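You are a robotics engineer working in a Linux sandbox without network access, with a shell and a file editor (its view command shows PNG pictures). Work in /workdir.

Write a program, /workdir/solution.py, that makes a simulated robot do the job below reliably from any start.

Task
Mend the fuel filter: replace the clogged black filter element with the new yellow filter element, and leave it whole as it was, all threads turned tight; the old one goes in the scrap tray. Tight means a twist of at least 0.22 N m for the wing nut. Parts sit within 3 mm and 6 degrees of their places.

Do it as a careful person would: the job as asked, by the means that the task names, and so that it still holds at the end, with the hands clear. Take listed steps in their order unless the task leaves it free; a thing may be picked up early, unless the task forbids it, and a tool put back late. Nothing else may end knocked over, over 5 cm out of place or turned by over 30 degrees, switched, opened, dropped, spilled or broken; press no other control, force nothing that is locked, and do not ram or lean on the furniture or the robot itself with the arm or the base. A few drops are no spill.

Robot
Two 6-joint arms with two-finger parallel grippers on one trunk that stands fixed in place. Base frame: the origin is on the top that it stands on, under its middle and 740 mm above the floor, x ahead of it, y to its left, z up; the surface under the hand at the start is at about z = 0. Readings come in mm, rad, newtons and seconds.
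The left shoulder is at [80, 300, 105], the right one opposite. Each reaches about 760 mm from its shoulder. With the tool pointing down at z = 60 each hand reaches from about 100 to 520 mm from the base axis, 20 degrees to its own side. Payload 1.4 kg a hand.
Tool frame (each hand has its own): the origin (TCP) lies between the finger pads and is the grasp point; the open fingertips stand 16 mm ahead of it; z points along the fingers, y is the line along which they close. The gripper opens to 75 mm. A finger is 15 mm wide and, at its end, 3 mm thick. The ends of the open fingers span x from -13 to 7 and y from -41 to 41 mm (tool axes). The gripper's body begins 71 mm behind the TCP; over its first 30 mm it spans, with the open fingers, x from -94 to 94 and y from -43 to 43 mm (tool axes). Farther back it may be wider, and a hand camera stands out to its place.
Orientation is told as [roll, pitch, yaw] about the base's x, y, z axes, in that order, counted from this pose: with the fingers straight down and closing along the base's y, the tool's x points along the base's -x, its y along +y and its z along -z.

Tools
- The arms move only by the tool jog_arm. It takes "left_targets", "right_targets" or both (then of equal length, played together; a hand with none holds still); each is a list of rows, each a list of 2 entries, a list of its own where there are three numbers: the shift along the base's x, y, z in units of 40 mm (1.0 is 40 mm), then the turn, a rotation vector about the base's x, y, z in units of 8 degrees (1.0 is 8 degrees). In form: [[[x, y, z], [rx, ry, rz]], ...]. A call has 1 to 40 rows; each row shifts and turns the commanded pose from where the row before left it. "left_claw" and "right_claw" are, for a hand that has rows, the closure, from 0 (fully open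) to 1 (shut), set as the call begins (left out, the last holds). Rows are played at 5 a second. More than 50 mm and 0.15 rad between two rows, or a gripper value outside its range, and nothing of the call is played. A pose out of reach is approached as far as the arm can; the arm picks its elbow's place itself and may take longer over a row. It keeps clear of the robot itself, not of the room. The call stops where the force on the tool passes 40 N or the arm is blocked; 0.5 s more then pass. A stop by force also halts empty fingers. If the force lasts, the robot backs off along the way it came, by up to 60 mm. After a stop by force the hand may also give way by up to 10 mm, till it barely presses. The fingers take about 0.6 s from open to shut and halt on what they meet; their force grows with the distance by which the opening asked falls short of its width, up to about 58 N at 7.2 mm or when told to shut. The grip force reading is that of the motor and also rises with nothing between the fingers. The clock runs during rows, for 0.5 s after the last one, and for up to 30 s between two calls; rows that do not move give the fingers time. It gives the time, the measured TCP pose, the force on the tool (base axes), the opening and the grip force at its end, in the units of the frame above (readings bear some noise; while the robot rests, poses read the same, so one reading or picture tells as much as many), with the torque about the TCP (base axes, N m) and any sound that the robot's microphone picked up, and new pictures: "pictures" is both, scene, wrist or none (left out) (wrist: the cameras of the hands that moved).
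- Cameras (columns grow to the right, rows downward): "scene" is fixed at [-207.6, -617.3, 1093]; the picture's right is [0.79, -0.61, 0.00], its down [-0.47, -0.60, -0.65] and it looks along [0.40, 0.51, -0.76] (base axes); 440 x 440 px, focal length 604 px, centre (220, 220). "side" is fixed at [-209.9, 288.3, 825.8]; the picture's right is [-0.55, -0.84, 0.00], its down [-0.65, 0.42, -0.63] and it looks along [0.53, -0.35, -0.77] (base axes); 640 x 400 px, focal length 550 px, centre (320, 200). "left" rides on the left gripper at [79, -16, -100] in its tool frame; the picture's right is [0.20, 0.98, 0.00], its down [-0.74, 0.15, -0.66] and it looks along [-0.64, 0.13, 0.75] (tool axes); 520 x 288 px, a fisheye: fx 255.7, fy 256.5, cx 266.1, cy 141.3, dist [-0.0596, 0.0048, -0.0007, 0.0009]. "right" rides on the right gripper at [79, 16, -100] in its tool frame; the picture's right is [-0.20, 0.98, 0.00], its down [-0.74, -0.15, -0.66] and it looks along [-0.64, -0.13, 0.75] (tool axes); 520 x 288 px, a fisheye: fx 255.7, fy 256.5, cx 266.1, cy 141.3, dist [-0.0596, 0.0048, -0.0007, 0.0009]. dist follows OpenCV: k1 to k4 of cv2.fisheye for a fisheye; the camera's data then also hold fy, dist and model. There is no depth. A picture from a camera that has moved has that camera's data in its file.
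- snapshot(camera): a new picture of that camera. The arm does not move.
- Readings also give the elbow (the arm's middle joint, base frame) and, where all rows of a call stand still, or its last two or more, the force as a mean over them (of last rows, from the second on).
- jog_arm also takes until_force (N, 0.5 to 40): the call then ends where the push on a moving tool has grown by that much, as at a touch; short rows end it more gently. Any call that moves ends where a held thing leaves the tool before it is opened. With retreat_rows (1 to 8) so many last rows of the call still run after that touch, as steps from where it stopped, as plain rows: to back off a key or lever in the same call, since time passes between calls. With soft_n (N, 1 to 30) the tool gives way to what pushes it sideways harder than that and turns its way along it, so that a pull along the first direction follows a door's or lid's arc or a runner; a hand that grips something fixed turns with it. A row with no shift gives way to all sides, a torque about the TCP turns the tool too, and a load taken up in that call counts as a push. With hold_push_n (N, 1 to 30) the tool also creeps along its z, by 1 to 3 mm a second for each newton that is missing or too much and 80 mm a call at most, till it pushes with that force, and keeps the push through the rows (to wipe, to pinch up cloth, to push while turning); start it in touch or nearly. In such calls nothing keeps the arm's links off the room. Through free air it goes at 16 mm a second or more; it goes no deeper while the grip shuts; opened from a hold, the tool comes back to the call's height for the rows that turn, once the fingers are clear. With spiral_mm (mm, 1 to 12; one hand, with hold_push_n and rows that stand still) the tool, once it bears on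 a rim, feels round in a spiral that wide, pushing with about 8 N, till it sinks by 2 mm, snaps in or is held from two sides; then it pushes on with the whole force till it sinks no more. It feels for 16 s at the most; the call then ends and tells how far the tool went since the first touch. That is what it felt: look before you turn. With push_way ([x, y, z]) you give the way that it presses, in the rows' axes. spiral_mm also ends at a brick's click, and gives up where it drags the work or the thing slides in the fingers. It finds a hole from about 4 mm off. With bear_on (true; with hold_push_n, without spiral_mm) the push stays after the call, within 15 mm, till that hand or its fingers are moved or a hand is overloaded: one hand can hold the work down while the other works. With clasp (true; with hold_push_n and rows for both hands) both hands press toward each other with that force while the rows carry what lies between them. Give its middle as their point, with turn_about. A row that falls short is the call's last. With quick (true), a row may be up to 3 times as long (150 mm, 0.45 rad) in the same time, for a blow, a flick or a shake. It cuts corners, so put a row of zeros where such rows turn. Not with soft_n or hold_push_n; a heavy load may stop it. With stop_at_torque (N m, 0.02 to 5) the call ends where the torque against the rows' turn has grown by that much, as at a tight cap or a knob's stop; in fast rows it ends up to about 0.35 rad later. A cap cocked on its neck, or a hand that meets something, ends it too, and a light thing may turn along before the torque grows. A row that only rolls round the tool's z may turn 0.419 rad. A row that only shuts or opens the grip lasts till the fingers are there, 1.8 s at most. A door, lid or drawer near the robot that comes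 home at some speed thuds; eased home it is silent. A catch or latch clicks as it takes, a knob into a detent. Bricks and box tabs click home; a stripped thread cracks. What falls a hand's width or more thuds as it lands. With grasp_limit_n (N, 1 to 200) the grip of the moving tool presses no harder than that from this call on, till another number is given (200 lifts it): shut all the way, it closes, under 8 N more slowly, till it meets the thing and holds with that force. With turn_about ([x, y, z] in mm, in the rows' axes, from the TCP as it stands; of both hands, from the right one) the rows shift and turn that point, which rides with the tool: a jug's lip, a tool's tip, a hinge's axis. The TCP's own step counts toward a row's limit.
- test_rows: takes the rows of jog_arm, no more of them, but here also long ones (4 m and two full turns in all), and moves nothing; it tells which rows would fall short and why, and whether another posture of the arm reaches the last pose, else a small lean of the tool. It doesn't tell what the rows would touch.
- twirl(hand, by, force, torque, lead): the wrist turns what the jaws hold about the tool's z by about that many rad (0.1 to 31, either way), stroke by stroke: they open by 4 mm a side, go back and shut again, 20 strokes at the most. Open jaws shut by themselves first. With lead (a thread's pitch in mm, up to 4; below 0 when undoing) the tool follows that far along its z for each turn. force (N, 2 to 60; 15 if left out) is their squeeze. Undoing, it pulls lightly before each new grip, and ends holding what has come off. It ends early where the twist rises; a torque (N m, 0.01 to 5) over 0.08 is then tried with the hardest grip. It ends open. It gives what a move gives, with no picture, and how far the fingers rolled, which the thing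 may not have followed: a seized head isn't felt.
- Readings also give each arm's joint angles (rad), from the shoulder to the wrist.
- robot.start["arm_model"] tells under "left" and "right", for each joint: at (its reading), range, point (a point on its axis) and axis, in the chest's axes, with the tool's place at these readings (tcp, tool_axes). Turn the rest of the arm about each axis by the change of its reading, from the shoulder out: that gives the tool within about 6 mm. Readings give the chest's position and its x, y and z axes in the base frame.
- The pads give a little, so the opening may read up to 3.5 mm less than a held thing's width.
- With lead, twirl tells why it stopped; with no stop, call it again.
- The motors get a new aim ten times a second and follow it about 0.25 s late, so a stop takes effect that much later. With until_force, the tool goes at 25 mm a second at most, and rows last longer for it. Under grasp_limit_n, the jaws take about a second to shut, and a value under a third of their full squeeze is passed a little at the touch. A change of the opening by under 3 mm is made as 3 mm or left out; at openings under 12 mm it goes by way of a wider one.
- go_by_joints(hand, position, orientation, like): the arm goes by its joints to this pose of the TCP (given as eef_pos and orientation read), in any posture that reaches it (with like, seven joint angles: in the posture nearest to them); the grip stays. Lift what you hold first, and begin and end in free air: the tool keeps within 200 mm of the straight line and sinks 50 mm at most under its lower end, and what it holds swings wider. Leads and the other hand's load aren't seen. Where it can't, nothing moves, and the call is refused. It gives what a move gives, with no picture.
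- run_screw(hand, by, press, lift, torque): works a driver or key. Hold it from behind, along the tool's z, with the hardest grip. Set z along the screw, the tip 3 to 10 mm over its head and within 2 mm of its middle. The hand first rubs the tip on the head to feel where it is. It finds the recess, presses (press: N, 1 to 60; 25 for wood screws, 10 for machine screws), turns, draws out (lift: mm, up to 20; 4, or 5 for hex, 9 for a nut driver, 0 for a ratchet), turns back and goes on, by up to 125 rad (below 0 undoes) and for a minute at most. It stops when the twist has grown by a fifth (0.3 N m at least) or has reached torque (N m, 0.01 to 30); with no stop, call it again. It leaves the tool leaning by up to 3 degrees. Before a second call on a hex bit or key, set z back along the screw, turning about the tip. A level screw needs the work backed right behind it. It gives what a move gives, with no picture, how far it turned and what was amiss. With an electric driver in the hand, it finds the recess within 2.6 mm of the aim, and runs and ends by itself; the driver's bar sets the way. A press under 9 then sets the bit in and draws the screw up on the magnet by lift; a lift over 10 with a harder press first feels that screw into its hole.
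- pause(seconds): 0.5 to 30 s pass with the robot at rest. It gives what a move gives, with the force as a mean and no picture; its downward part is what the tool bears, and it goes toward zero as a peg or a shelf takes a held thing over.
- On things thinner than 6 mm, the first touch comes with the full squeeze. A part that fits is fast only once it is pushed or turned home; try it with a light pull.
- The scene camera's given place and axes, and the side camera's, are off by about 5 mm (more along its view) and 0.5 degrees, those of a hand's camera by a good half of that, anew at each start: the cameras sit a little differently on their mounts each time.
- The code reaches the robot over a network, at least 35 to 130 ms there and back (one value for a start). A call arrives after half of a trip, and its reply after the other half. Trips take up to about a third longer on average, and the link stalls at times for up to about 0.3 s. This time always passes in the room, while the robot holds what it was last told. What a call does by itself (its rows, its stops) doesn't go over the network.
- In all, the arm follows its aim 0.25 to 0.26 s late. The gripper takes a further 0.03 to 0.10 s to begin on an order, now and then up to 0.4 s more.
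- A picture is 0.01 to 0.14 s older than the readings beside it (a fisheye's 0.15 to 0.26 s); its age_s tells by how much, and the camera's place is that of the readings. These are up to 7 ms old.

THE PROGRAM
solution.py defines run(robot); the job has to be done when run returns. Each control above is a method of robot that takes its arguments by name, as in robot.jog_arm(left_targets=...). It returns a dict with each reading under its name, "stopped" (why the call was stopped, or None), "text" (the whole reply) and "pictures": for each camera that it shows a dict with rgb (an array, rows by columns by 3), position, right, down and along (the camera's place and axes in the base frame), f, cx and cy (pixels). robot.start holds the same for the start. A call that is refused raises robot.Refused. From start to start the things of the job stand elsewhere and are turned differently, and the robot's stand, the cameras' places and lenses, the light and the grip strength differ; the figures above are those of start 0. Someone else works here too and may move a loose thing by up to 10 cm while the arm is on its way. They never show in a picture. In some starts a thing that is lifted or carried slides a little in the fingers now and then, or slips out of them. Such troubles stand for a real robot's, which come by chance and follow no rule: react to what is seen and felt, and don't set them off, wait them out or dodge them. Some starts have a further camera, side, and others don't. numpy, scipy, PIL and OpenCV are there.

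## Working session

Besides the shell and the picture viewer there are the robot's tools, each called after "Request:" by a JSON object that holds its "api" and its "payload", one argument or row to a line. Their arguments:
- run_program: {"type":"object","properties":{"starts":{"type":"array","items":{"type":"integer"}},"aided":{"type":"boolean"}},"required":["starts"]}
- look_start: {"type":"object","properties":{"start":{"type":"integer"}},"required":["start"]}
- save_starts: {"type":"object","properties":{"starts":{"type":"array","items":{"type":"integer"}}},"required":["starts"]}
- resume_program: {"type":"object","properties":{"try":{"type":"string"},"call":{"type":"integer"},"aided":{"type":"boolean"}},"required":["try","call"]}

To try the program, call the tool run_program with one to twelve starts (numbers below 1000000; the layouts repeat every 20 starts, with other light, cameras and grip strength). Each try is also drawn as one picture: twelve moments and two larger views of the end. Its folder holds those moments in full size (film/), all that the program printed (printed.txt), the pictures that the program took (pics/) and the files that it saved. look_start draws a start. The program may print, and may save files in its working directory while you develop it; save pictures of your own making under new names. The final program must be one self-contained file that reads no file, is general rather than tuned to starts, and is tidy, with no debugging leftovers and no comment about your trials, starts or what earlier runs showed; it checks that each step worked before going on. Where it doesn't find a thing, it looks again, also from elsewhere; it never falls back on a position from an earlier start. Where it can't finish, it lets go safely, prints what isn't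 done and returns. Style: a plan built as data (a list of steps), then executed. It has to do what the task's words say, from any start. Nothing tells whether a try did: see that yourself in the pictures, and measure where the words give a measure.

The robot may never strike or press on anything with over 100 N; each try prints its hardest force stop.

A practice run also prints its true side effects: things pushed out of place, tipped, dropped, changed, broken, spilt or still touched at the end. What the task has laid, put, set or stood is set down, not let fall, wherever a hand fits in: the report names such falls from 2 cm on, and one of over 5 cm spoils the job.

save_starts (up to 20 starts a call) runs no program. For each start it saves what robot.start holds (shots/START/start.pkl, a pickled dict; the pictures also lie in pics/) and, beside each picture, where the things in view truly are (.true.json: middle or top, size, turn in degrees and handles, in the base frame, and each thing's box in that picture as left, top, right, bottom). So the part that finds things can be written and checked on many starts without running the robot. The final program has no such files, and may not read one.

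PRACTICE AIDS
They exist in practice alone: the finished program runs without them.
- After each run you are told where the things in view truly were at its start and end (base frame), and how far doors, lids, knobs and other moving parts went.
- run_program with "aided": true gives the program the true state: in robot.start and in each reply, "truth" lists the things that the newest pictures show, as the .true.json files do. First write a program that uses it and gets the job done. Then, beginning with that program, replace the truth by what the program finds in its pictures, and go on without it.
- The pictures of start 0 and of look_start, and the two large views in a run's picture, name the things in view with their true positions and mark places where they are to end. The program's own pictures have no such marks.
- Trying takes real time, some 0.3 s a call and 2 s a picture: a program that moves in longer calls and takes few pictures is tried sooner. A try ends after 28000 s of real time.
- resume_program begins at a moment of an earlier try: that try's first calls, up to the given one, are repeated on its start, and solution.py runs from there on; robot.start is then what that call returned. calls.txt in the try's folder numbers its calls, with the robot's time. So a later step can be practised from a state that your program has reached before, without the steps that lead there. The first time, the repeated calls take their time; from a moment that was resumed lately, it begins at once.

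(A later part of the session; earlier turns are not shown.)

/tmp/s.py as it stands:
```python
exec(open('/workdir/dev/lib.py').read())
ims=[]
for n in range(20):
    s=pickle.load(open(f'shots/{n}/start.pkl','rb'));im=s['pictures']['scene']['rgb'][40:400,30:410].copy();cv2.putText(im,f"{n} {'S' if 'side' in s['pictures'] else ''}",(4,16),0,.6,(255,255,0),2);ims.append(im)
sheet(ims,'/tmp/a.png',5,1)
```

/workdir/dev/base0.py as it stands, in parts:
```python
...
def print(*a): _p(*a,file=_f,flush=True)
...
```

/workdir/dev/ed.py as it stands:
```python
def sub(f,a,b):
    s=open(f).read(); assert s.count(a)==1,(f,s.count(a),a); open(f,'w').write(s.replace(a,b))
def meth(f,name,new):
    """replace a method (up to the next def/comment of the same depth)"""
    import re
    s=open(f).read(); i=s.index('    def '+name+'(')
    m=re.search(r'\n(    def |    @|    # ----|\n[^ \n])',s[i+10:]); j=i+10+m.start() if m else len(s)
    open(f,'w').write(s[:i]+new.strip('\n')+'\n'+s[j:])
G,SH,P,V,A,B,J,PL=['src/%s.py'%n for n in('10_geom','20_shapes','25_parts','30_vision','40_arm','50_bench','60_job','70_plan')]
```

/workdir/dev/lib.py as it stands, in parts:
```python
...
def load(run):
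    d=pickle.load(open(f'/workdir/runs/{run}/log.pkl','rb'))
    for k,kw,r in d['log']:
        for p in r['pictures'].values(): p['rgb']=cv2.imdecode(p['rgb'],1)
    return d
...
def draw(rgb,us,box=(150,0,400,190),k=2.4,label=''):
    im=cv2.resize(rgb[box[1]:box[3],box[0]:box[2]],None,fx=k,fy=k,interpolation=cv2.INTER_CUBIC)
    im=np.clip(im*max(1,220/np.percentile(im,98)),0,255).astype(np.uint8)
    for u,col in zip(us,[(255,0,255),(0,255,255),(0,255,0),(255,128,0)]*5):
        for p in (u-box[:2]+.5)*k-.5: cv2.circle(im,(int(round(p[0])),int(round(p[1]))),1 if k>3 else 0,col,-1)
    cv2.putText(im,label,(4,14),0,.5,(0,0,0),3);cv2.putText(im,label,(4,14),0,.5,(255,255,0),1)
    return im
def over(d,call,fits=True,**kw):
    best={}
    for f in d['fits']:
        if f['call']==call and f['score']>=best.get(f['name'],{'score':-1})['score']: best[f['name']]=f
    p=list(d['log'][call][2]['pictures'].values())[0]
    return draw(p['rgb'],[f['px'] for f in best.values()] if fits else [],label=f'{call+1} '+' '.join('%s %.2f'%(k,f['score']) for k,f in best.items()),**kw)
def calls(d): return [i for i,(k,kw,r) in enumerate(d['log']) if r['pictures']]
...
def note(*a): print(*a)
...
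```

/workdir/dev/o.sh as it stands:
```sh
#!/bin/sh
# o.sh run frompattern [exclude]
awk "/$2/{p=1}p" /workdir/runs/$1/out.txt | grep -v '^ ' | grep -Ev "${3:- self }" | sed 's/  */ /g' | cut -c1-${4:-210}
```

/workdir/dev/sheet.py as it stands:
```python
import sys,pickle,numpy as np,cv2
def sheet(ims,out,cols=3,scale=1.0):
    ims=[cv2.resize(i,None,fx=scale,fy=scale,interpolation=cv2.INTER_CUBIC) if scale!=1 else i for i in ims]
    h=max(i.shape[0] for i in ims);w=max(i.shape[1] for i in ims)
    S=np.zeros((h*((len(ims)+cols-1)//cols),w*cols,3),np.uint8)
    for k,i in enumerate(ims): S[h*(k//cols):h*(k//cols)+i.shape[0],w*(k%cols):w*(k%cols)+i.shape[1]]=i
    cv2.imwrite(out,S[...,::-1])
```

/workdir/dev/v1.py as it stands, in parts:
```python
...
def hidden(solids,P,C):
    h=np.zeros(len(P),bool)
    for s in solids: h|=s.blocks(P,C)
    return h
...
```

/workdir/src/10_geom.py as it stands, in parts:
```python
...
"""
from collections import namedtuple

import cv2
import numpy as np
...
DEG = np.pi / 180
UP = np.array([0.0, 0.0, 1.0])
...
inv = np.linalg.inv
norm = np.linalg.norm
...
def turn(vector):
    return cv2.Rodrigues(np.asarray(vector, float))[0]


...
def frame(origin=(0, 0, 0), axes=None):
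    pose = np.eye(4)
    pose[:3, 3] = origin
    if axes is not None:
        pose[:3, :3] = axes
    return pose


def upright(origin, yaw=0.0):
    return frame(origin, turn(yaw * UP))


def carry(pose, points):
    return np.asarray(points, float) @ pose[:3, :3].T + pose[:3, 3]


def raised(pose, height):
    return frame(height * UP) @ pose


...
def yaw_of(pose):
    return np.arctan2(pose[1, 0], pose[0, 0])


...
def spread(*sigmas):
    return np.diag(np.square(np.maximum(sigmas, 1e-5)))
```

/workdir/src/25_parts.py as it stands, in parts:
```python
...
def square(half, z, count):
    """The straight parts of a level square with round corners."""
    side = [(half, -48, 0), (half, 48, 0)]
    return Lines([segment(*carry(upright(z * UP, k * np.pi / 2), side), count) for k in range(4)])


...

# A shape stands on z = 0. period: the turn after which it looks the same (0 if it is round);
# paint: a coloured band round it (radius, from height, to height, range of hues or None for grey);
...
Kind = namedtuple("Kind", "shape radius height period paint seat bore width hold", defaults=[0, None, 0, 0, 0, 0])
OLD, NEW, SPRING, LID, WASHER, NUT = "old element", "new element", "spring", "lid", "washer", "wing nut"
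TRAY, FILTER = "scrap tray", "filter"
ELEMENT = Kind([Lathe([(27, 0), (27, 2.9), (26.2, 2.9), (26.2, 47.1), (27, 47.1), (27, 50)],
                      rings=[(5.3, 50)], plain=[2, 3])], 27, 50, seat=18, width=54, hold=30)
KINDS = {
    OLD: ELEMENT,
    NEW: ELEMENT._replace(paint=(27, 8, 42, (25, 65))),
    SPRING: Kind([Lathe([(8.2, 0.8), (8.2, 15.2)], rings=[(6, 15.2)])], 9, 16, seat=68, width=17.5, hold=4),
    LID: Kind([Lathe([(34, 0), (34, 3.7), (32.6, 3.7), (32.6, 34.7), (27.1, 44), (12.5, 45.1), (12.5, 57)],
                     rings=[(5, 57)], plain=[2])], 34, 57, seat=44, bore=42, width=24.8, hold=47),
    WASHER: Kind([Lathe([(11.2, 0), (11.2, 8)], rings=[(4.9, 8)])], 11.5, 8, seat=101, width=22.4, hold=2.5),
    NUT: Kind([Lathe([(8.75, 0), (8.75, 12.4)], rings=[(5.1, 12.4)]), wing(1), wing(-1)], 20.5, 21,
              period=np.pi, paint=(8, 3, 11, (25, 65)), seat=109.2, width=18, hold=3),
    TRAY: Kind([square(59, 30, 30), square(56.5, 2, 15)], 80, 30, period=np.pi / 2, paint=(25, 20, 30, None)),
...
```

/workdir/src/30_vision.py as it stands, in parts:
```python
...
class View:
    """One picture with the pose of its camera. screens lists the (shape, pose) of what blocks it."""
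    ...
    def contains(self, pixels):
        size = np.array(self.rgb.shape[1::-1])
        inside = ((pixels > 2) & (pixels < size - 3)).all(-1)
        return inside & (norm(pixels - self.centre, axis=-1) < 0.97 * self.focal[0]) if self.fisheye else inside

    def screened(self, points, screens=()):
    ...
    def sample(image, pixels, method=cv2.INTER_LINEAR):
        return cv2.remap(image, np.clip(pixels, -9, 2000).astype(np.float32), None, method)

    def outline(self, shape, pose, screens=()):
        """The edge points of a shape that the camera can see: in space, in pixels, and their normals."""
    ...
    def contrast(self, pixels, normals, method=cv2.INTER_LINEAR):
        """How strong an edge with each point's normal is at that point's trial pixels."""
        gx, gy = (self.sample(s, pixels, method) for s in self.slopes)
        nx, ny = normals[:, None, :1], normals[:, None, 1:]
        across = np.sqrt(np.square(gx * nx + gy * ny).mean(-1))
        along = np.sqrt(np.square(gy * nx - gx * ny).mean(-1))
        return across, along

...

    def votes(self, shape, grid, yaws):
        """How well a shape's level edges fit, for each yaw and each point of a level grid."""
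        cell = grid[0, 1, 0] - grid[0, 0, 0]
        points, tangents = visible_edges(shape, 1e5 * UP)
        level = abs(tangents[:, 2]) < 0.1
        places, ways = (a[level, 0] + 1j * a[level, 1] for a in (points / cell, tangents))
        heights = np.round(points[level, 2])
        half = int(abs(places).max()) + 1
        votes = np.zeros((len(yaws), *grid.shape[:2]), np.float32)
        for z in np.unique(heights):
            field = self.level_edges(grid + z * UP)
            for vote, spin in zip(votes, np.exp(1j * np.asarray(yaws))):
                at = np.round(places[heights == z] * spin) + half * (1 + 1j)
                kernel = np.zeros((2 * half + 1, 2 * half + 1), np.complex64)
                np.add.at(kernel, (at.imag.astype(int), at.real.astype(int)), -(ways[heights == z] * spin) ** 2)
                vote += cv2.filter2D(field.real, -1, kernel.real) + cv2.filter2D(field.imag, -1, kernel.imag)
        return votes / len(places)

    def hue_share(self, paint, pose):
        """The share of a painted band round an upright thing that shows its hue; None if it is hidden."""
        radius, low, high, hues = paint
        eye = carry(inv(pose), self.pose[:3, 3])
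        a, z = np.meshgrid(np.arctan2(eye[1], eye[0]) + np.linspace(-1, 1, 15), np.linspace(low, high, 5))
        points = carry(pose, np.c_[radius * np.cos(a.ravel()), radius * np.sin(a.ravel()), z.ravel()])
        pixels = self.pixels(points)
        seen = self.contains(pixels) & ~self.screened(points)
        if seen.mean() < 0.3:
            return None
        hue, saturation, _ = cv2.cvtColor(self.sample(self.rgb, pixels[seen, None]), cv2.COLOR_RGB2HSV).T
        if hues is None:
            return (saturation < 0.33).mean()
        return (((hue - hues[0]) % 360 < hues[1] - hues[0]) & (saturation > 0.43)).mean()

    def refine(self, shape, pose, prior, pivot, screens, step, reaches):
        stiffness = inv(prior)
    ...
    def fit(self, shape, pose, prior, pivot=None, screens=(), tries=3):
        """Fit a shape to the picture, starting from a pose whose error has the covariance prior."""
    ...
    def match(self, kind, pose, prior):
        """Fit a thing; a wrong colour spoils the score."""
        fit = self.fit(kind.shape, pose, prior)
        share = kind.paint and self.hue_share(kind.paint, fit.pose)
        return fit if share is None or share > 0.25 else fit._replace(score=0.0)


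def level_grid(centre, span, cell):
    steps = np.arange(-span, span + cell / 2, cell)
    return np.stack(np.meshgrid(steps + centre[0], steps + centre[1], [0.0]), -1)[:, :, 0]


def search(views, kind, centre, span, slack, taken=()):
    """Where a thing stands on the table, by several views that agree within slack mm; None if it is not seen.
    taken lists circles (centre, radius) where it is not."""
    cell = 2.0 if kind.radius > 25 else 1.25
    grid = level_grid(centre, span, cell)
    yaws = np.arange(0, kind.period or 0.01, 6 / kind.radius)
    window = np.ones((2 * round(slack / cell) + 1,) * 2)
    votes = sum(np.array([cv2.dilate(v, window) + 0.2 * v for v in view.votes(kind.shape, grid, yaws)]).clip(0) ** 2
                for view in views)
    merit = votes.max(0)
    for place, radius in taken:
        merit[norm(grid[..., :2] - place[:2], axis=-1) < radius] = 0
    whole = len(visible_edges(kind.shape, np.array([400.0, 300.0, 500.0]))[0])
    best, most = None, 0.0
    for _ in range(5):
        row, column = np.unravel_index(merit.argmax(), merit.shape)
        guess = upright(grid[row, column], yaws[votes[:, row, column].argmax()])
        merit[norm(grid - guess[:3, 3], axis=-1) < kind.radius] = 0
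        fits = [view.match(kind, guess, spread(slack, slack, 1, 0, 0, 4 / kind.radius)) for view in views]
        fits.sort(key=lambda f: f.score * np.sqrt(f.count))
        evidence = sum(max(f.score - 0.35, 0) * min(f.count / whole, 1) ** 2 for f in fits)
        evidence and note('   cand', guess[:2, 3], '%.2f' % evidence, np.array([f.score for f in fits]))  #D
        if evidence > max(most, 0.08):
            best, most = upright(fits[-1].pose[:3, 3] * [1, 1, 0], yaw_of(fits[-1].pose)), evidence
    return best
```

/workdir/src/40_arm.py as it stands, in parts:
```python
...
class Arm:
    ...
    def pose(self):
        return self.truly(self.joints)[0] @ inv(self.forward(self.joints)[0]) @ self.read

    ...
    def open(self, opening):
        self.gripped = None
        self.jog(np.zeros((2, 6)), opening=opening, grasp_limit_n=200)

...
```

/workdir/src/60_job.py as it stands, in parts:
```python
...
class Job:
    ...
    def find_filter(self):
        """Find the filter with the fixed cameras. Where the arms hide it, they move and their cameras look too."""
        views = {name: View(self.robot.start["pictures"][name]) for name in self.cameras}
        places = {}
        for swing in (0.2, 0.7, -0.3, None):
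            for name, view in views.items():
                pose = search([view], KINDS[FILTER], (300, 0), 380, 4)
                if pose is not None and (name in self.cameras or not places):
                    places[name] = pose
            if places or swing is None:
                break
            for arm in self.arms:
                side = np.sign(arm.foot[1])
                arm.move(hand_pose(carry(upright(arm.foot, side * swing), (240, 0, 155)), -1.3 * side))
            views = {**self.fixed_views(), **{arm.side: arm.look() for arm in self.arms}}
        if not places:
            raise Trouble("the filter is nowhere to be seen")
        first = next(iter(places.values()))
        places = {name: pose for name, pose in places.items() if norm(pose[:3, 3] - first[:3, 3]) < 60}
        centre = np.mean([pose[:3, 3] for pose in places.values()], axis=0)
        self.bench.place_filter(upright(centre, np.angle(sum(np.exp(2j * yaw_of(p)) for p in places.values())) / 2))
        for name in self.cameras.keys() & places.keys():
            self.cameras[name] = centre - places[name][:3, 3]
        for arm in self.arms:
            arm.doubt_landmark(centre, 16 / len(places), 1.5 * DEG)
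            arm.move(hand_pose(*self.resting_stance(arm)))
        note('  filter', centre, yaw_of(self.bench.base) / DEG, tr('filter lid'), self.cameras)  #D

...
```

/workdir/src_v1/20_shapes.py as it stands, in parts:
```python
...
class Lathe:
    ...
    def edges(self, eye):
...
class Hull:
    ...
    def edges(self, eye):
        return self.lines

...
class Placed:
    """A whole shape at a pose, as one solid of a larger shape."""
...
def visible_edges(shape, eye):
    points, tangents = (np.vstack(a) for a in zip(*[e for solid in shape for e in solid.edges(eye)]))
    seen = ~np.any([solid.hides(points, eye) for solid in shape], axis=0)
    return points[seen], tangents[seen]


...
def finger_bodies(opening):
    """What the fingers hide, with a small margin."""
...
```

```bash
cd /workdir && cat > /tmp/a.py <<'E'
exec(open('dev/lib.py').read())
d=load('022_start52')
fs=[f for f in d['fits'] if f['name']==TRAY]
ims=[]
for f in fs[:12]+fs[-1:]:
    print(f['call'],f['pose'][:3,3],'%.2f'%f['score'],f['count'],round(yaw_of(f['pose'])/DEG))
    if f['score']>.5:
        p=list(d['log'][f['call']][2]['pictures'].values())[0]
        if f['fish']: ims.append(draw(p['rgb'],[f['px']],box=(0,0,520,288),k=1.3,label='%d %.2f'%(f['call'],f['score'])))
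sheet(ims[-4:],'/tmp/a.png',2) if False else cv2.imwrite('/tmp/a.png',np.vstack([np.hstack(ims[-4:-2]),np.hstack(ims[-2:])])[...,::-1])
E
python3 /tmp/a.py
```

```text
10 [ 330.88 -229.46    0.02] 0.44 94 82
12 [ 330.45 -229.89   -0.11] 0.42 109 83
14 [ 330.16 -228.7     0.56] 0.53 164 82
16 [ 329.87 -229.2     0.63] 0.53 156 82
26 [ 330.84 -230.23   -0.99] 0.60 180 82
28 [ 331.34 -229.78   -1.77] 0.63 166 82
30 [ 328.79 -229.41    0.7 ] 0.75 95 82
32 [ 328.84 -229.06    0.  ] 0.00 0 82
34 [ 330.18 -230.97   -0.54] 0.62 143 81
36 [ 328.78 -229.48    1.22] 0.73 106 82
37 [ 311.78 -225.93   -1.9 ] 0.62 180 82
38 [ 328.29 -230.14    0.28] 0.46 180 81
246 [ 308.63 -227.29    0.21] 0.53 86 82
```

View /tmp/a.png

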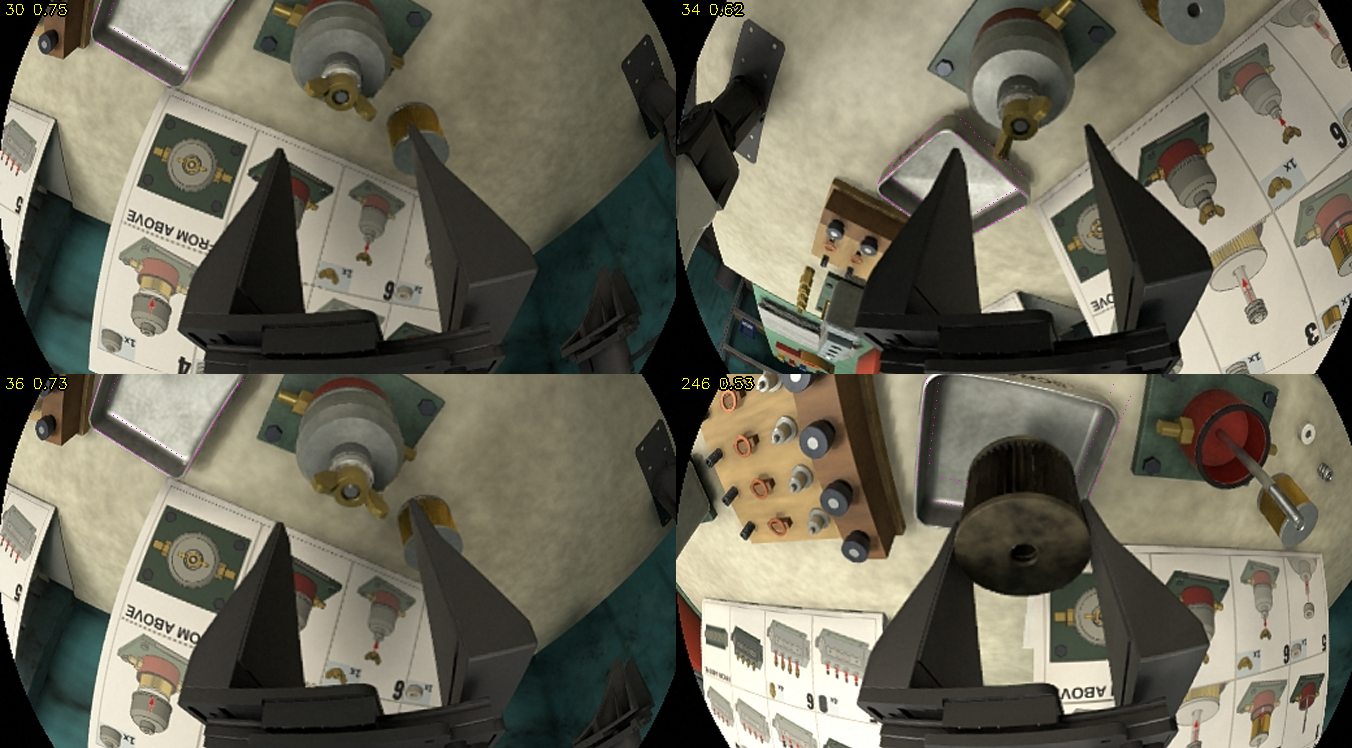

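```bash
cd /workdir && dev/o.sh 022_start46 "STEP put the lid" " self |cand" 190 | awk '/STEP put the washer/{exit}1' | tail -22; dev/o.sh 022_start47 "STEP put the new" " self |cand" 190 | awk '/STEP put the spring/{exit}1' | tail -15
cat > /tmp/a.py <<'E'
exec(open('dev/lib.py').read())
ims=[]
for r,cs in (('022_start46',[335,337,339]),('022_start47',[276,278,280]),('022_start45',[253,256,258])):
    d=load(r); al=calls(d)
    i=al.index(cs[-1])
    ims.append(np.hstack([over(d,c,box=(140,0,400,210),k=1.8) for c in al[i-2:i+1]]))
cv2.imwrite('/tmp/a.png',np.vstack(ims)[...,::-1])
E
python3 /tmp/a.py
```

```text
[324] STEP put the lid on the stud
[325] >> ["left hand would fall short: row 2 (row 2: the arm would meet the robot's body; short by 9.0 mm and 0.0 rad; no clear posture reaches the last pose from here; it does with the tool
[331] hold left 0.1 [0.8 0. ]
[333] sight lid [ 0.54 0.3 -0.26 0.22 -0.02 -0. ] 0.67 312 z 0.16 yaw -5 err [ 1.3 2.7 -0.3] tilt 0/0
[336] settled [0.27 0.01 0.53]
[337] sight lid [-0.02 0.17 0.45 0.39 -0.18 -0.02] 0.66 275 z 0.61 yaw -5 err [1.2 2.8 0.1] tilt 0/0
[338] grip lid 23.8 27.3
[340] grasp [ 0.04 0.14 0. -0.03 0.75 0.24] 0.26 [ -0.85 0.08 -10.2 -0.04 -0.45 -0.1 ] 0.65 11.1 err [1.4 2.1 0.7] tilt 0/0
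[342] grasp [-0.02 -0.01 0.03 0.05 0. 0.09] 0.66 [-0.02 -0.01 0.04 0.05 0. 0.09] 0.66 0.0 err [1.6 1.8 0.7] tilt 0/0
[344] grasp [ 0.07 0.01 -0.12 0.03 -0.06 0.59] 0.66 [ 0.09 0.01 -0.16 0.03 -0.07 0.66] 0.66 0.0 err [-0.9 -0.7 -1.2] tilt 3/3
[348] grasp [ 0.06 0.02 -0.11 0.02 0.05 0.09] 0.62 [ 0.08 0.02 -0.13 0.03 0.06 0.14] 0.61 0.0 err [ 0.1 -0.3 -1.5] tilt 1/1
[348] miss [-2.18 1.2 -0. ]
[350] grasp [ 0.06 0.01 -0.1 0.11 0.04 0.52] 0.60 [ 0.08 0.01 -0.12 0.12 0.04 0.54] 0.60 0.0 err [ 0.3 0.2 -0.9] tilt 1/1
[350] miss [-0.03 -0.14 -0. ]
[351] first -8.27
[352] enter -7.77 [0.5, -0.5, -0.8] [-0.06 0.17 -1.78]
[354] down 43.19 42.88 [1.45, -2.32, 2.9] [0.33 0.12 2.09]
[358] sight lid [ 0.56 0.05 -0.66 0.04 0. -0.01] 0.62 298 z 43.34 yaw -82 err [ 0.6 0. -1.2] tilt 0/0
[277] settled [-0.71 -0.02 -0.1 ]
[278] sight new element [-0.75 -1.3 0.43 0.39 -0.17 0.01] 0.64 215 z -0.18 yaw -0 err [-2.7 -0.1 -0.2] tilt 0/0
[279] grip new element 52.5 26.9
[281] grasp [-1.54 -0.47 -0.64 0.03 -0.53 2.14] 0.23 [ 1.37 -0.02 -14.88 -0.44 -0.53 -1.77] 0.50 10.6 err [-2.2 0.4 -1.2] tilt 1/0
[283] grasp [ 0.09 0.09 -0.26 -0.2 0.03 -0.71] 0.51 [ 0.31 0.08 -0.58 -0.22 -0.11 -0.94] 0.51 0.2 err [-1.3 1.6 -0.9] tilt 1/0
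[285] grasp [-1.42 -0.07 0.65 0.09 -0.4 1.76] 0.63 [-1.56 -0.1 0.87 0.1 -0.44 1.96] 0.64 0.2 err [ 0.5 -0.8 -0.7] tilt 2/2
[289] grasp [-1.43 -0.05 0.64 0.07 -0.4 1.08] 0.61 [-1.56 -0.09 0.85 0.08 -0.43 1.29] 0.62 0.2 err [ 0.8 -0.4 -0.9] tilt 2/1
[289] miss [-2.75 -2.25 -0. ]
[291] grasp [-1.42 -0.07 0.6 0.11 -0.36 1.6 ] 0.61 [-1.54 -0.1 0.82 0.12 -0.39 1.74] 0.62 0.1 err [ 1. -0.9 -1. ] tilt 2/1
[291] miss [ 0.06 0.01 -0. ]
[292] first -6.76
[293] enter -5.80 [0.7, -0.1, 0.7] [-0.73 -0.43 0.19]
[295] down 19.18 17.68 [0.08, -0.37, 0.99] [-1.17 0.76 2.77]
[296] down 17.68 17.27 [0.49, -0.04, 2.32] [-1.18 0.37 4.37]
[300] sight new element [-0.63 -0.08 0.22 0.02 -0.15 0.01] 0.60 121 z 18.22 yaw -97 err [ 0.3 -0.1 0.2] tilt 0/0
```

View /tmp/a.png

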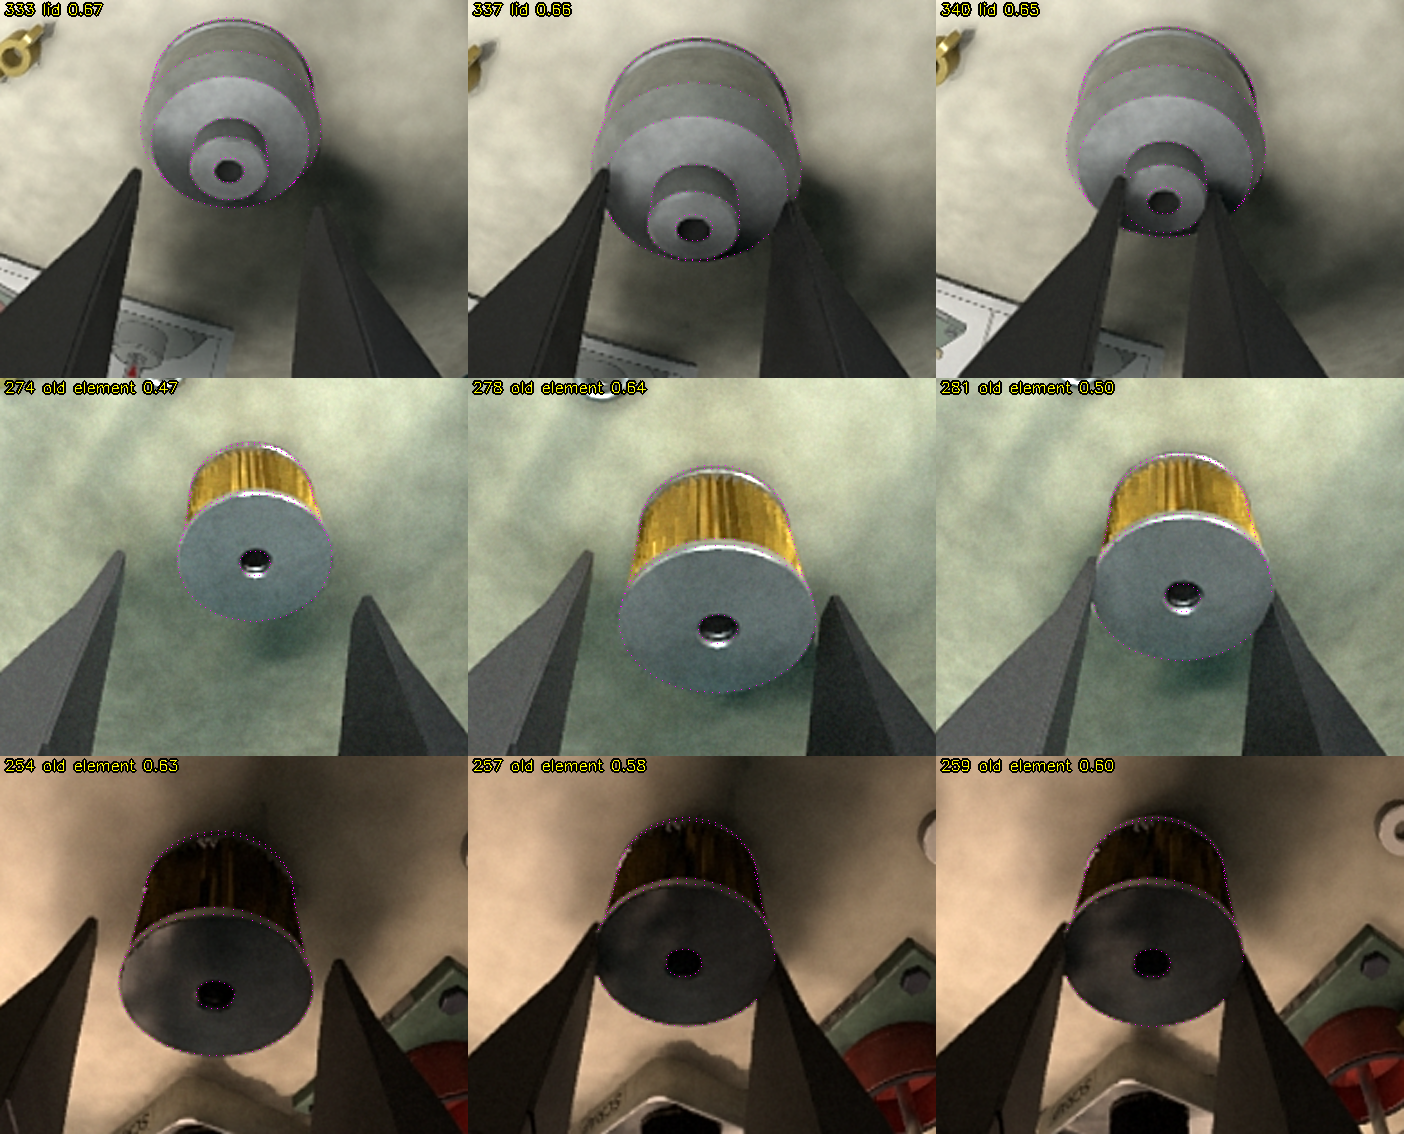

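```bash
cd /workdir && cp -r src src_v2 && cat src/20_shapes.py && python3 - <<'E'
import pickle,numpy as np
d=pickle.load(open('runs/022_start42/log.pkl','rb'))
print(d['start']['arm_model']['left']['range'], d['start']['arm_model']['left']['point'][0])
E
```

```text
# ------------------------------------------------------------------------------------------ shapes

def segment(a, b, count):
    """Points along a straight edge, and their tangents."""
    a, b = np.asarray(a, float), np.asarray(b, float)
    share = (np.arange(count) + 0.5) / count
    return a + np.outer(share, b - a), np.tile((b - a) / norm(b - a), (count, 1))


class Lathe:
    """A solid of revolution, given by its (radius, height) profile from the bottom up."""

    def __init__(self, profile, rings=(), plain=()):
        self.profile = np.array(profile, float)
        self.rings = []
        for radius, z in [p for i, p in enumerate(profile) if i not in plain] + list(rings):
            a = np.linspace(0, 2 * np.pi, 72 if radius > 18 else 36 if radius > 7 else 20, endpoint=False)
            self.rings.append((np.c_[radius * np.cos(a), radius * np.sin(a), 0 * a + z],
                               np.c_[-np.sin(a), np.cos(a), 0 * a]))

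    def edges(self, eye):
        found = list(self.rings)
        for (r0, z0), (r1, z1) in zip(self.profile[:-1], self.profile[1:]):
            if z1 - z0 < 3:
                continue
            cosine = (r0 + (r1 - r0) * (eye[2] - z0) / (z1 - z0)) / max(norm(eye[:2]), 1e-6)
            for side in (-1, 1) if abs(cosine) < 1 else ():
                a = np.arctan2(eye[1], eye[0]) + side * np.arccos(cosine)
                out = np.array([np.cos(a), np.sin(a)])
                found.append(segment([*r0 * out, z0], [*r1 * out, z1], int(2 + (z1 - z0) / 3)))
        return found

    def hides(self, points, eye, skin=0.12):
        ray = eye - points
        rise = np.where(abs(ray[:, 2]) < 1e-6, 1e-6, ray[:, 2])
        hidden = np.zeros(len(points), bool)
        for (r0, z0), (r1, z1) in zip(self.profile[:-1], self.profile[1:]):
            if z1 - z0 < 2 * skin:
                continue
            ends = (np.array([[z0 + 0.01], [z1 - 0.01]]) - points[:, 2]) / rise
            first, last = np.maximum(ends.min(0), 0), np.minimum(ends.max(0), 1)
            slope = (r1 - r0) / (z1 - z0)
            radius, growth = r0 - skin + slope * (points[:, 2] - z0), slope * rise
            a = (ray[:, :2] ** 2).sum(1) - growth ** 2
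            b = (points * ray)[:, :2].sum(1) - radius * growth
            c = (points[:, :2] ** 2).sum(1) - radius ** 2
            t = np.stack([first, last, np.clip(-b / np.maximum(a, 1e-9), first, last)])
            hidden |= (first < last) & ((a * t * t + 2 * b * t + c).min(0) < 0)
        return hidden


class Hull:
    """A convex solid; lines names the edges that show, as (corner, corner, number of points)."""

    def __init__(self, corners, lines=()):
        self.faces = np.unique(ConvexHull(corners).equations.round(6), axis=0)
        self.lines = [segment(corners[i], corners[j], count) for i, j, count in lines]

    def edges(self, eye):
        return self.lines

    def hides(self, points, eye, skin=0.1):
        outside = points @ self.faces[:, :3].T + self.faces[:, 3] + skin
        rate = (eye - points) @ self.faces[:, :3].T
        t = -outside / np.where(abs(rate) < 1e-9, 1e-9, rate)
        return np.where(rate < 0, t, 0).max(1).clip(0) < np.where(rate >= 0, t, 1).min(1).clip(None, 1)


class Lines:
    """Edges that hide nothing."""

    def __init__(self, lines):
        self.lines = lines

    def edges(self, eye):
        return self.lines

    def hides(self, points, eye):
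        return np.zeros(len(points), bool)


class Placed:
    """A whole shape at a pose, as one solid of a larger shape."""

    def __init__(self, shape, pose):
        self.shape, self.pose, self.back = shape, pose, inv(pose)

    def edges(self, eye):
        return [(carry(self.pose, points), tangents @ self.pose[:3, :3].T)
                for solid in self.shape for points, tangents in solid.edges(carry(self.back, eye))]

    def hides(self, points, eye):
        return np.any([solid.hides(carry(self.back, points), carry(self.back, eye)) for solid in self.shape], 0)


def visible_edges(shape, eye):
    points, tangents = (np.vstack(a) for a in zip(*[e for solid in shape for e in solid.edges(eye)]))
    seen = ~np.any([solid.hides(points, eye) for solid in shape], axis=0)
    return points[seen], tangents[seen]


def box(low, high):
    return Hull([(x, y, z) for x in (low[0], high[0]) for y in (low[1], high[1]) for z in (low[2], high[2])])


def prism(outline, z0, z1, count, with_foot=False):
    n = len(outline)
    lines = [(k + i, k + (i + 1) % n, count) for k in ((0, n) if with_foot else (n,)) for i in range(n)]
    return Hull([(*p, z) for z in (z0, z1) for p in outline], lines)


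def hexagon(x, y, radius):
    return [(x + radius * np.cos(a), y + radius * np.sin(a)) for a in np.arange(6) * np.pi / 3]


def finger_outline(opening, eye):
    """The fingers' outline, in the tool frame, as the hand's own camera sees it."""
    corners = np.array([(6.6, 0.1, 16), (7.15, 0.95, -20), (6.6, 2.83, 16), (6.85, 7.5, -11),
                        (6.87, 25.7, -55), (-6.8, 0.1, 16), (-53, 2.15, -40)])
    lines = []
    for side in (-1, 1):
        at = (corners + [0, opening / 2, 0]) * [1, side, 1]
        inner = [(0, 5, 5), (5, 6, 16)] if side * eye[1] < opening / 2 else [(0, 1, 12)]
        lines += [segment(at[i], at[j], n) for i, j, n in [(0, 2, 4), (2, 3, 12), (3, 4, 16)] + inner]
    return [Lines(lines)]


def finger_bodies(opening):
    """What the fingers hide, with a small margin."""
    tip = [(x, y, 17) for x in (-7.5, 7.5) for y in (-0.7, 3.8)]
    knee = [(x, y, -11) for x in (-31, 7.5) for y in (-0.3, 8.5)]
    root = [(x, y, -75) for x in (-84, 7.5) for y in (0, 35)]
    return [Hull((np.array(piece) + [0, opening / 2, 0]) * [1, side, 1])
            for side in (-1, 1) for piece in (tip + knee, knee + root)]

[[-2.58309, 3.01942], [-1.53589, 2.05949], [0.0, 0.0], [0.03491, 3.05433], [-1.53589, 1.53589], [0.03491, 3.10669], [-2.05949, 2.05949]] [60.0, 300.0, -40.9]
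```

```bash
cd /workdir && cat > /tmp/e.py <<'E'
exec(open('dev/ed.py').read())
s=open(V).read()
i=s.index('def search(')
s=s[:i]+'''def search(views, kind, centre, span, slack, taken=()):
    """Where a thing rests on the table, by several views that agree within slack mm. taken lists circles
    (centre, radius) where it is not. Returns the weight of the evidence and the pose, or None if it is not seen."""
    coarseness = 1.6 if kind.tilt else 1.0
    cell = coarseness * (2.0 if kind.radius > 25 else 1.25)
    grid = level_grid(centre, span, cell)
    yaws = np.arange(0, kind.period or 0.01, min(coarseness * 6 / kind.radius, 0.4))
    window = np.ones((2 * round(slack / cell) + 1,) * 2)
    poll = View.outline_votes if kind.tilt else View.level_votes
    votes = sum(np.array([cv2.dilate(v, window) + 0.2 * v for v in poll(view, kind.shape, grid, yaws)]).clip(0) ** 2
                for view in views)
    merit = votes.max(0)
    for place, radius in taken:
        merit[norm(grid[..., :2] - place[:2], axis=-1) < radius] = 0
    whole = len(visible_edges(kind.shape, np.array([400.0, 300.0, 500.0]))[0])
    best, most = None, 0.08
    for _ in range(5):
        row, column = np.unravel_index(merit.argmax(), merit.shape)
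        guess = upright(grid[row, column], yaws[votes[:, row, column].argmax()])
        merit[norm(grid - guess[:3, 3], axis=-1) < kind.radius] = 0
        fits = [view.match(kind, guess, spread(slack, slack, 1, 0, 0, 4 / kind.radius)) for view in views]
        weights = np.array([max(fit.score - 0.35, 0) * min(fit.count / whole, 1) ** 2 for fit in fits])
        weights.any() and note('   cand %.0f' % (kind.tilt / DEG), guess[:2, 3], '%.2f' % weights.sum(), np.sort([f.score for f in fits])[-8:])  #D
        if weights.sum() > most:
            places = np.array([fit.pose[:3, 3] for fit in fits])
            middle = fits[(norm(places - places[:, None], axis=-1) @ weights).argmin()].pose
            best, most = upright(middle[:3, 3] * [1, 1, 0], yaw_of(middle)), weights.sum()
    return most, best
'''
open(V,'w').write(s)
sub(V,'def votes(self','def level_votes(self')
sub(V,'''    def hue_share(self''','''    def outline_votes(self, shape, grid, yaws):
        """The same by a shape's whole outline, which is worked out anew for each tile of the grid."""
        votes = np.zeros((len(yaws), *grid.shape[:2]), np.float32)
        size = int(55 / (grid[0, 1, 0] - grid[0, 0, 0]))
        for tile in product([slice(k, k + size) for k in range(0, len(grid), size)], repeat=2):
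            places = grid[tile].reshape(-1, 3)
            middle = places.mean(0)
            for vote, yaw in zip(votes, yaws if self.contains(self.pixels(middle)) else ()):
                points, _, normals = (a[::3] for a in self.outline(shape, upright(middle, yaw)))
                if len(points):
                    across, along = np.square(self.contrast(self.pixels(points[:, None] + places - middle), normals))
                    vote[tile].flat = ((across - along) / (across + along + 16)).sum(0)
        return votes

    def hue_share(self''')
meth(V,'hue_share','''
    def hue_share(self, paint, pose):
        """The share of a painted band round a thing that shows its hue; None if it is hidden."""
        radius, low, high, hues = paint
        eye = carry(inv(pose), self.pose[:3, 3])
        a, z = np.meshgrid(np.arctan2(eye[1], eye[0]) + np.linspace(-1, 1, 15), np.linspace(low, high, 5))
        points = carry(pose, np.c_[radius * np.cos(a.ravel()), radius * np.sin(a.ravel()), z.ravel()])
        pixels = self.pixels(points)
        seen = self.contains(pixels) & ~self.screened(points)
        if seen.mean() < 0.3:
            return None
        hue, saturation, _ = cv2.cvtColor(self.sample(self.rgb, pixels[seen, None]), cv2.COLOR_RGB2HSV).T
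        if hues is None:
            return (saturation < 0.33).mean()
        return (((hue - hues[0]) % 360 < hues[1] - hues[0]) & (saturation > 0.43)).mean()
''')
sub(V,'self.hue_share(kind.paint, fit.pose)','self.hue_share(kind.paint, fit.pose @ kind.rest)')
sub(G,'from collections import namedtuple\n','from collections import namedtuple\nfrom itertools import product\n')

s=open(P).read()
i=s.index('# A shape stands'); j=s.index('OLD, NEW, SPRING')
s=s[:i]+'''
class Kind(NamedTuple):
    """What is known of a thing beforehand."""
    shape: list                 # solids that stand on z = 0
    radius: float
    height: float
    period: float = 0           # the turn after which it looks the same; 0 if it is round
    paint: tuple = None         # a coloured band: radius, from height, to height, range of hues or None for grey
    seat: float = 0             # the height of its foot in the whole filter
    bore: float = 0             # the height in it where the stud enters its hole
    width: float = 0            # between the fingers
    hold: float = 0             # how far over its foot the fingertips take it
    waist: tuple = None         # the width and the height in it by which it is taken when it has toppled
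    topples: tuple = ()         # the tilts at which it can lie
    tilt: float = 0             # of a lying thing: its tilt
    rest: object = np.eye(4)    # of a lying thing: the pose of its upright shape within this one


'''+s[j:]
s=s.replace("27, 50, seat=18, width=54, hold=30)","27, 50,\n               seat=18, width=54, hold=30, waist=(54, 25), topples=(90 * DEG,))")
s=s.replace("9, 16, seat=68, width=17.5, hold=4)","9, 16,\n                 seat=68, width=17.5, hold=4, waist=(17.5, 8), topples=(90 * DEG,))")
s=s.replace("34, 57, seat=44, bore=42, width=24.8, hold=47)","34, 57,\n              seat=44, bore=42, width=24.8, hold=47, waist=(66, 27), topples=(137 * DEG, 92 * DEG))")
s=s.replace("seat=109.2, width=18, hold=3)","seat=109.2, width=18, hold=3,\n              waist=(42, 14), topples=(90 * DEG, 127 * DEG))")
s=s.rstrip('\n')+'''


def lying(kind, tilt):
    """A toppled part as a kind of its own. Its waist is over the origin, and its top points along -x."""
    width, height = kind.waist
    rest = frame(axes=turn([0, -tilt, 0])) @ upright(-height * UP, np.pi / 2)
    points = np.vstack([points for points, _ in Placed(kind.shape, rest).edges(1e5 * UP)])
    low, high = points[:, 2].min(), points[:, 2].max()
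    rest = raised(rest, -low)
    return kind._replace(shape=[Placed(kind.shape, rest)], radius=norm(points[:, :2], axis=1).max(), height=high - low,
                         period=np.pi if 2 * height == kind.height else 2 * np.pi,
                         width=width, hold=-low, tilt=tilt, rest=rest)

'''
open(P,'w').write(s)
sub(G,'from itertools import product\n','from itertools import product\nfrom typing import NamedTuple\n')
sub(J,"pose = search([view], KINDS[FILTER], (300, 0), 380, 4)","_, pose = search([view], KINDS[FILTER], (300, 0), 380, 4)")
E
python3 /tmp/e.py; cat > /tmp/a.py <<'E'
exec(open('dev/lib.py').read())
import time
def views_of(d,a,b):
    vs={}
    for f in d['fits']:
        c=f['call']
        if c is not None and a<=c<b:
            p=list(d['log'][c][2]['pictures'].values())[0]
            side=list(d['log'][c][2]['pictures'])[0]
            vs[c]=View(p,f['cam'],[(finger_bodies(d['log'][c][2][side+'_gripper_width']),f['hand'])] if f['fish'] else [])
    return list(vs.values())
for run,name,a,b,c in [('021_start11',NEW,345,359,(290,5)),('021_start2',NEW,380,395,(240,0)),('021_start4',LID,229,243,(246,78)),('021_start11',NUT,161,174,(215,-60)),('021_start0',NUT,161,174,(185,100)),('021_start2',NUT,174,188,(240,20)),('021_start11',LID,276,289,(196,20)),('021_start4',NUT,171,185,(225,0))]:
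    d=load(run); vs=views_of(d,a,b)
    print('==',run,name,len(vs),[l.strip() for l in open(f'runs/{run}/out.txt') if l.startswith(f'[{a}] LANDED')])
    for k in [KINDS[name]]+[lying(KINDS[name],t) for t in KINDS[name].topples]:
        t=time.time(); e,p=search(vs,k,c,150,4); print('->',round(k.tilt/DEG),'%.2f'%e,p is not None and (p[:2,3],round(yaw_of(p)/DEG)),'%.1fs'%(time.time()-t))
E
python3 /tmp/a.py | grep -v 'cand.* 0\.0[0-4] \[' | sed 's/  */ /g'
```

```text
== 021_start11 new element 7 ['[345] LANDED ([320.0, 109.0, 27.0], 125.0, 90)']
-> 0 0.08 False 1.0s
 cand 90 [322.4 107.8] 0.44 [0. 0. 0. 0.47 0.47 0.53 0.58]
-> 90 0.44 (array([322.87, 106.66]), 35) 7.1s
== 021_start2 new element 8 ['[380] LANDED ([228.0, 133.0, 27.0], 28.0, 90)']
 cand 0 [248. -92.] 0.28 [0. 0. 0. 0. 0.14 0.21 0.64 0.77]
-> 0 0.28 (array([247.97, -90.37]), 0) 1.4s
 cand 90 [227.6 141.2] 0.39 [0. 0. 0.39 0.41 0.44 0.45 0.47 0.59]
-> 90 0.39 (array([228.52, 142.8 ]), 118) 8.4s
== 021_start4 lid 7 ['[229] LANDED ([239.0, 31.0, 29.0], 34.0, 137)']
-> 0 0.08 False 1.3s
 cand 137 [227.2 49.6] 0.99 [0.47 0.54 0.59 0.62 0.63 0.67 0.87]
 cand 137 [246.4 -68.8] 0.06 [0. 0.22 0.24 0.31 0.33 0.42 0.43]
-> 137 0.99 (array([228.48, 47.6 ]), 88) 15.3s
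-> 92 0.08 False 18.5s
== 021_start11 wing nut 7 ['[161] LANDED ([234.0, -65.0, 9.0], -104.0, 88)']
 cand 0 [247.5 -52.5] 0.07 [0. 0.26 0.27 0.29 0.3 0.35 0.41]
-> 0 0.08 False 2.9s
 cand 90 [241. -72.] 0.83 [0.27 0.33 0.44 0.49 0.53 0.54 0.6 ]
-> 90 0.83 (array([241.21, -70.36]), 158) 12.9s
 cand 127 [241. -68.] 0.19 [0. 0.25 0.27 0.34 0.38 0.4 0.46]
-> 127 0.19 (array([239.41, -69.1 ]), 173) 12.2s
== 021_start0 wing nut 7 ['[161] LANDED ([204.0, 124.0, 8.0], 155.0, 127)']
 cand 0 [203.75 121.25] 0.07 [0. 0.18 0.19 0.19 0.31 0.33 0.42]
-> 0 0.08 False 2.9s
 cand 90 [207. 128.] 0.08 [0.26 0.29 0.3 0.34 0.34 0.37 0.41]
-> 90 0.08 False 12.4s
 cand 127 [207. 128.] 1.09 [0.45 0.48 0.5 0.51 0.51 0.56 0.62]
-> 127 1.09 (array([206.95, 128.32]), -115) 11.6s
== 021_start2 wing nut 7 ['[174] LANDED ([181.0, 93.0, 9.0], 26.0, 90)']
-> 0 0.08 False 2.9s
 cand 90 [180. 104.] 0.13 [0. 0.28 0.32 0.33 0.4 0.41 0.62]
-> 90 0.13 (array([179.4 , 104.85]), -57) 12.2s
-> 127 0.08 False 11.7s
== 021_start11 lid 7 ['[276] LANDED ([185.0, 36.0, 29.0], -100.0, 0)']
 cand 0 [188. 32.] 1.00 [0.05 0.37 0.52 0.54 0.57 0.6 0.6 ]
-> 0 1.00 (array([188.22, 32.29]), 0) 1.5s
-> 137 0.08 False 15.4s
-> 92 0.08 False 18.8s
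== 021_start4 wing nut 7 ['[171] LANDED ([228.0, 1.0, 10.0], 74.0, 0)']
 cand 0 [218.75 16.25] 1.57 [0.52 0.55 0.58 0.59 0.6 0.6 0.61]
-> 0 1.57 (array([218.2, 16.5]), 74) 2.6s
-> 90 0.08 False 13.0s
-> 127 0.08 False 12.3s
```

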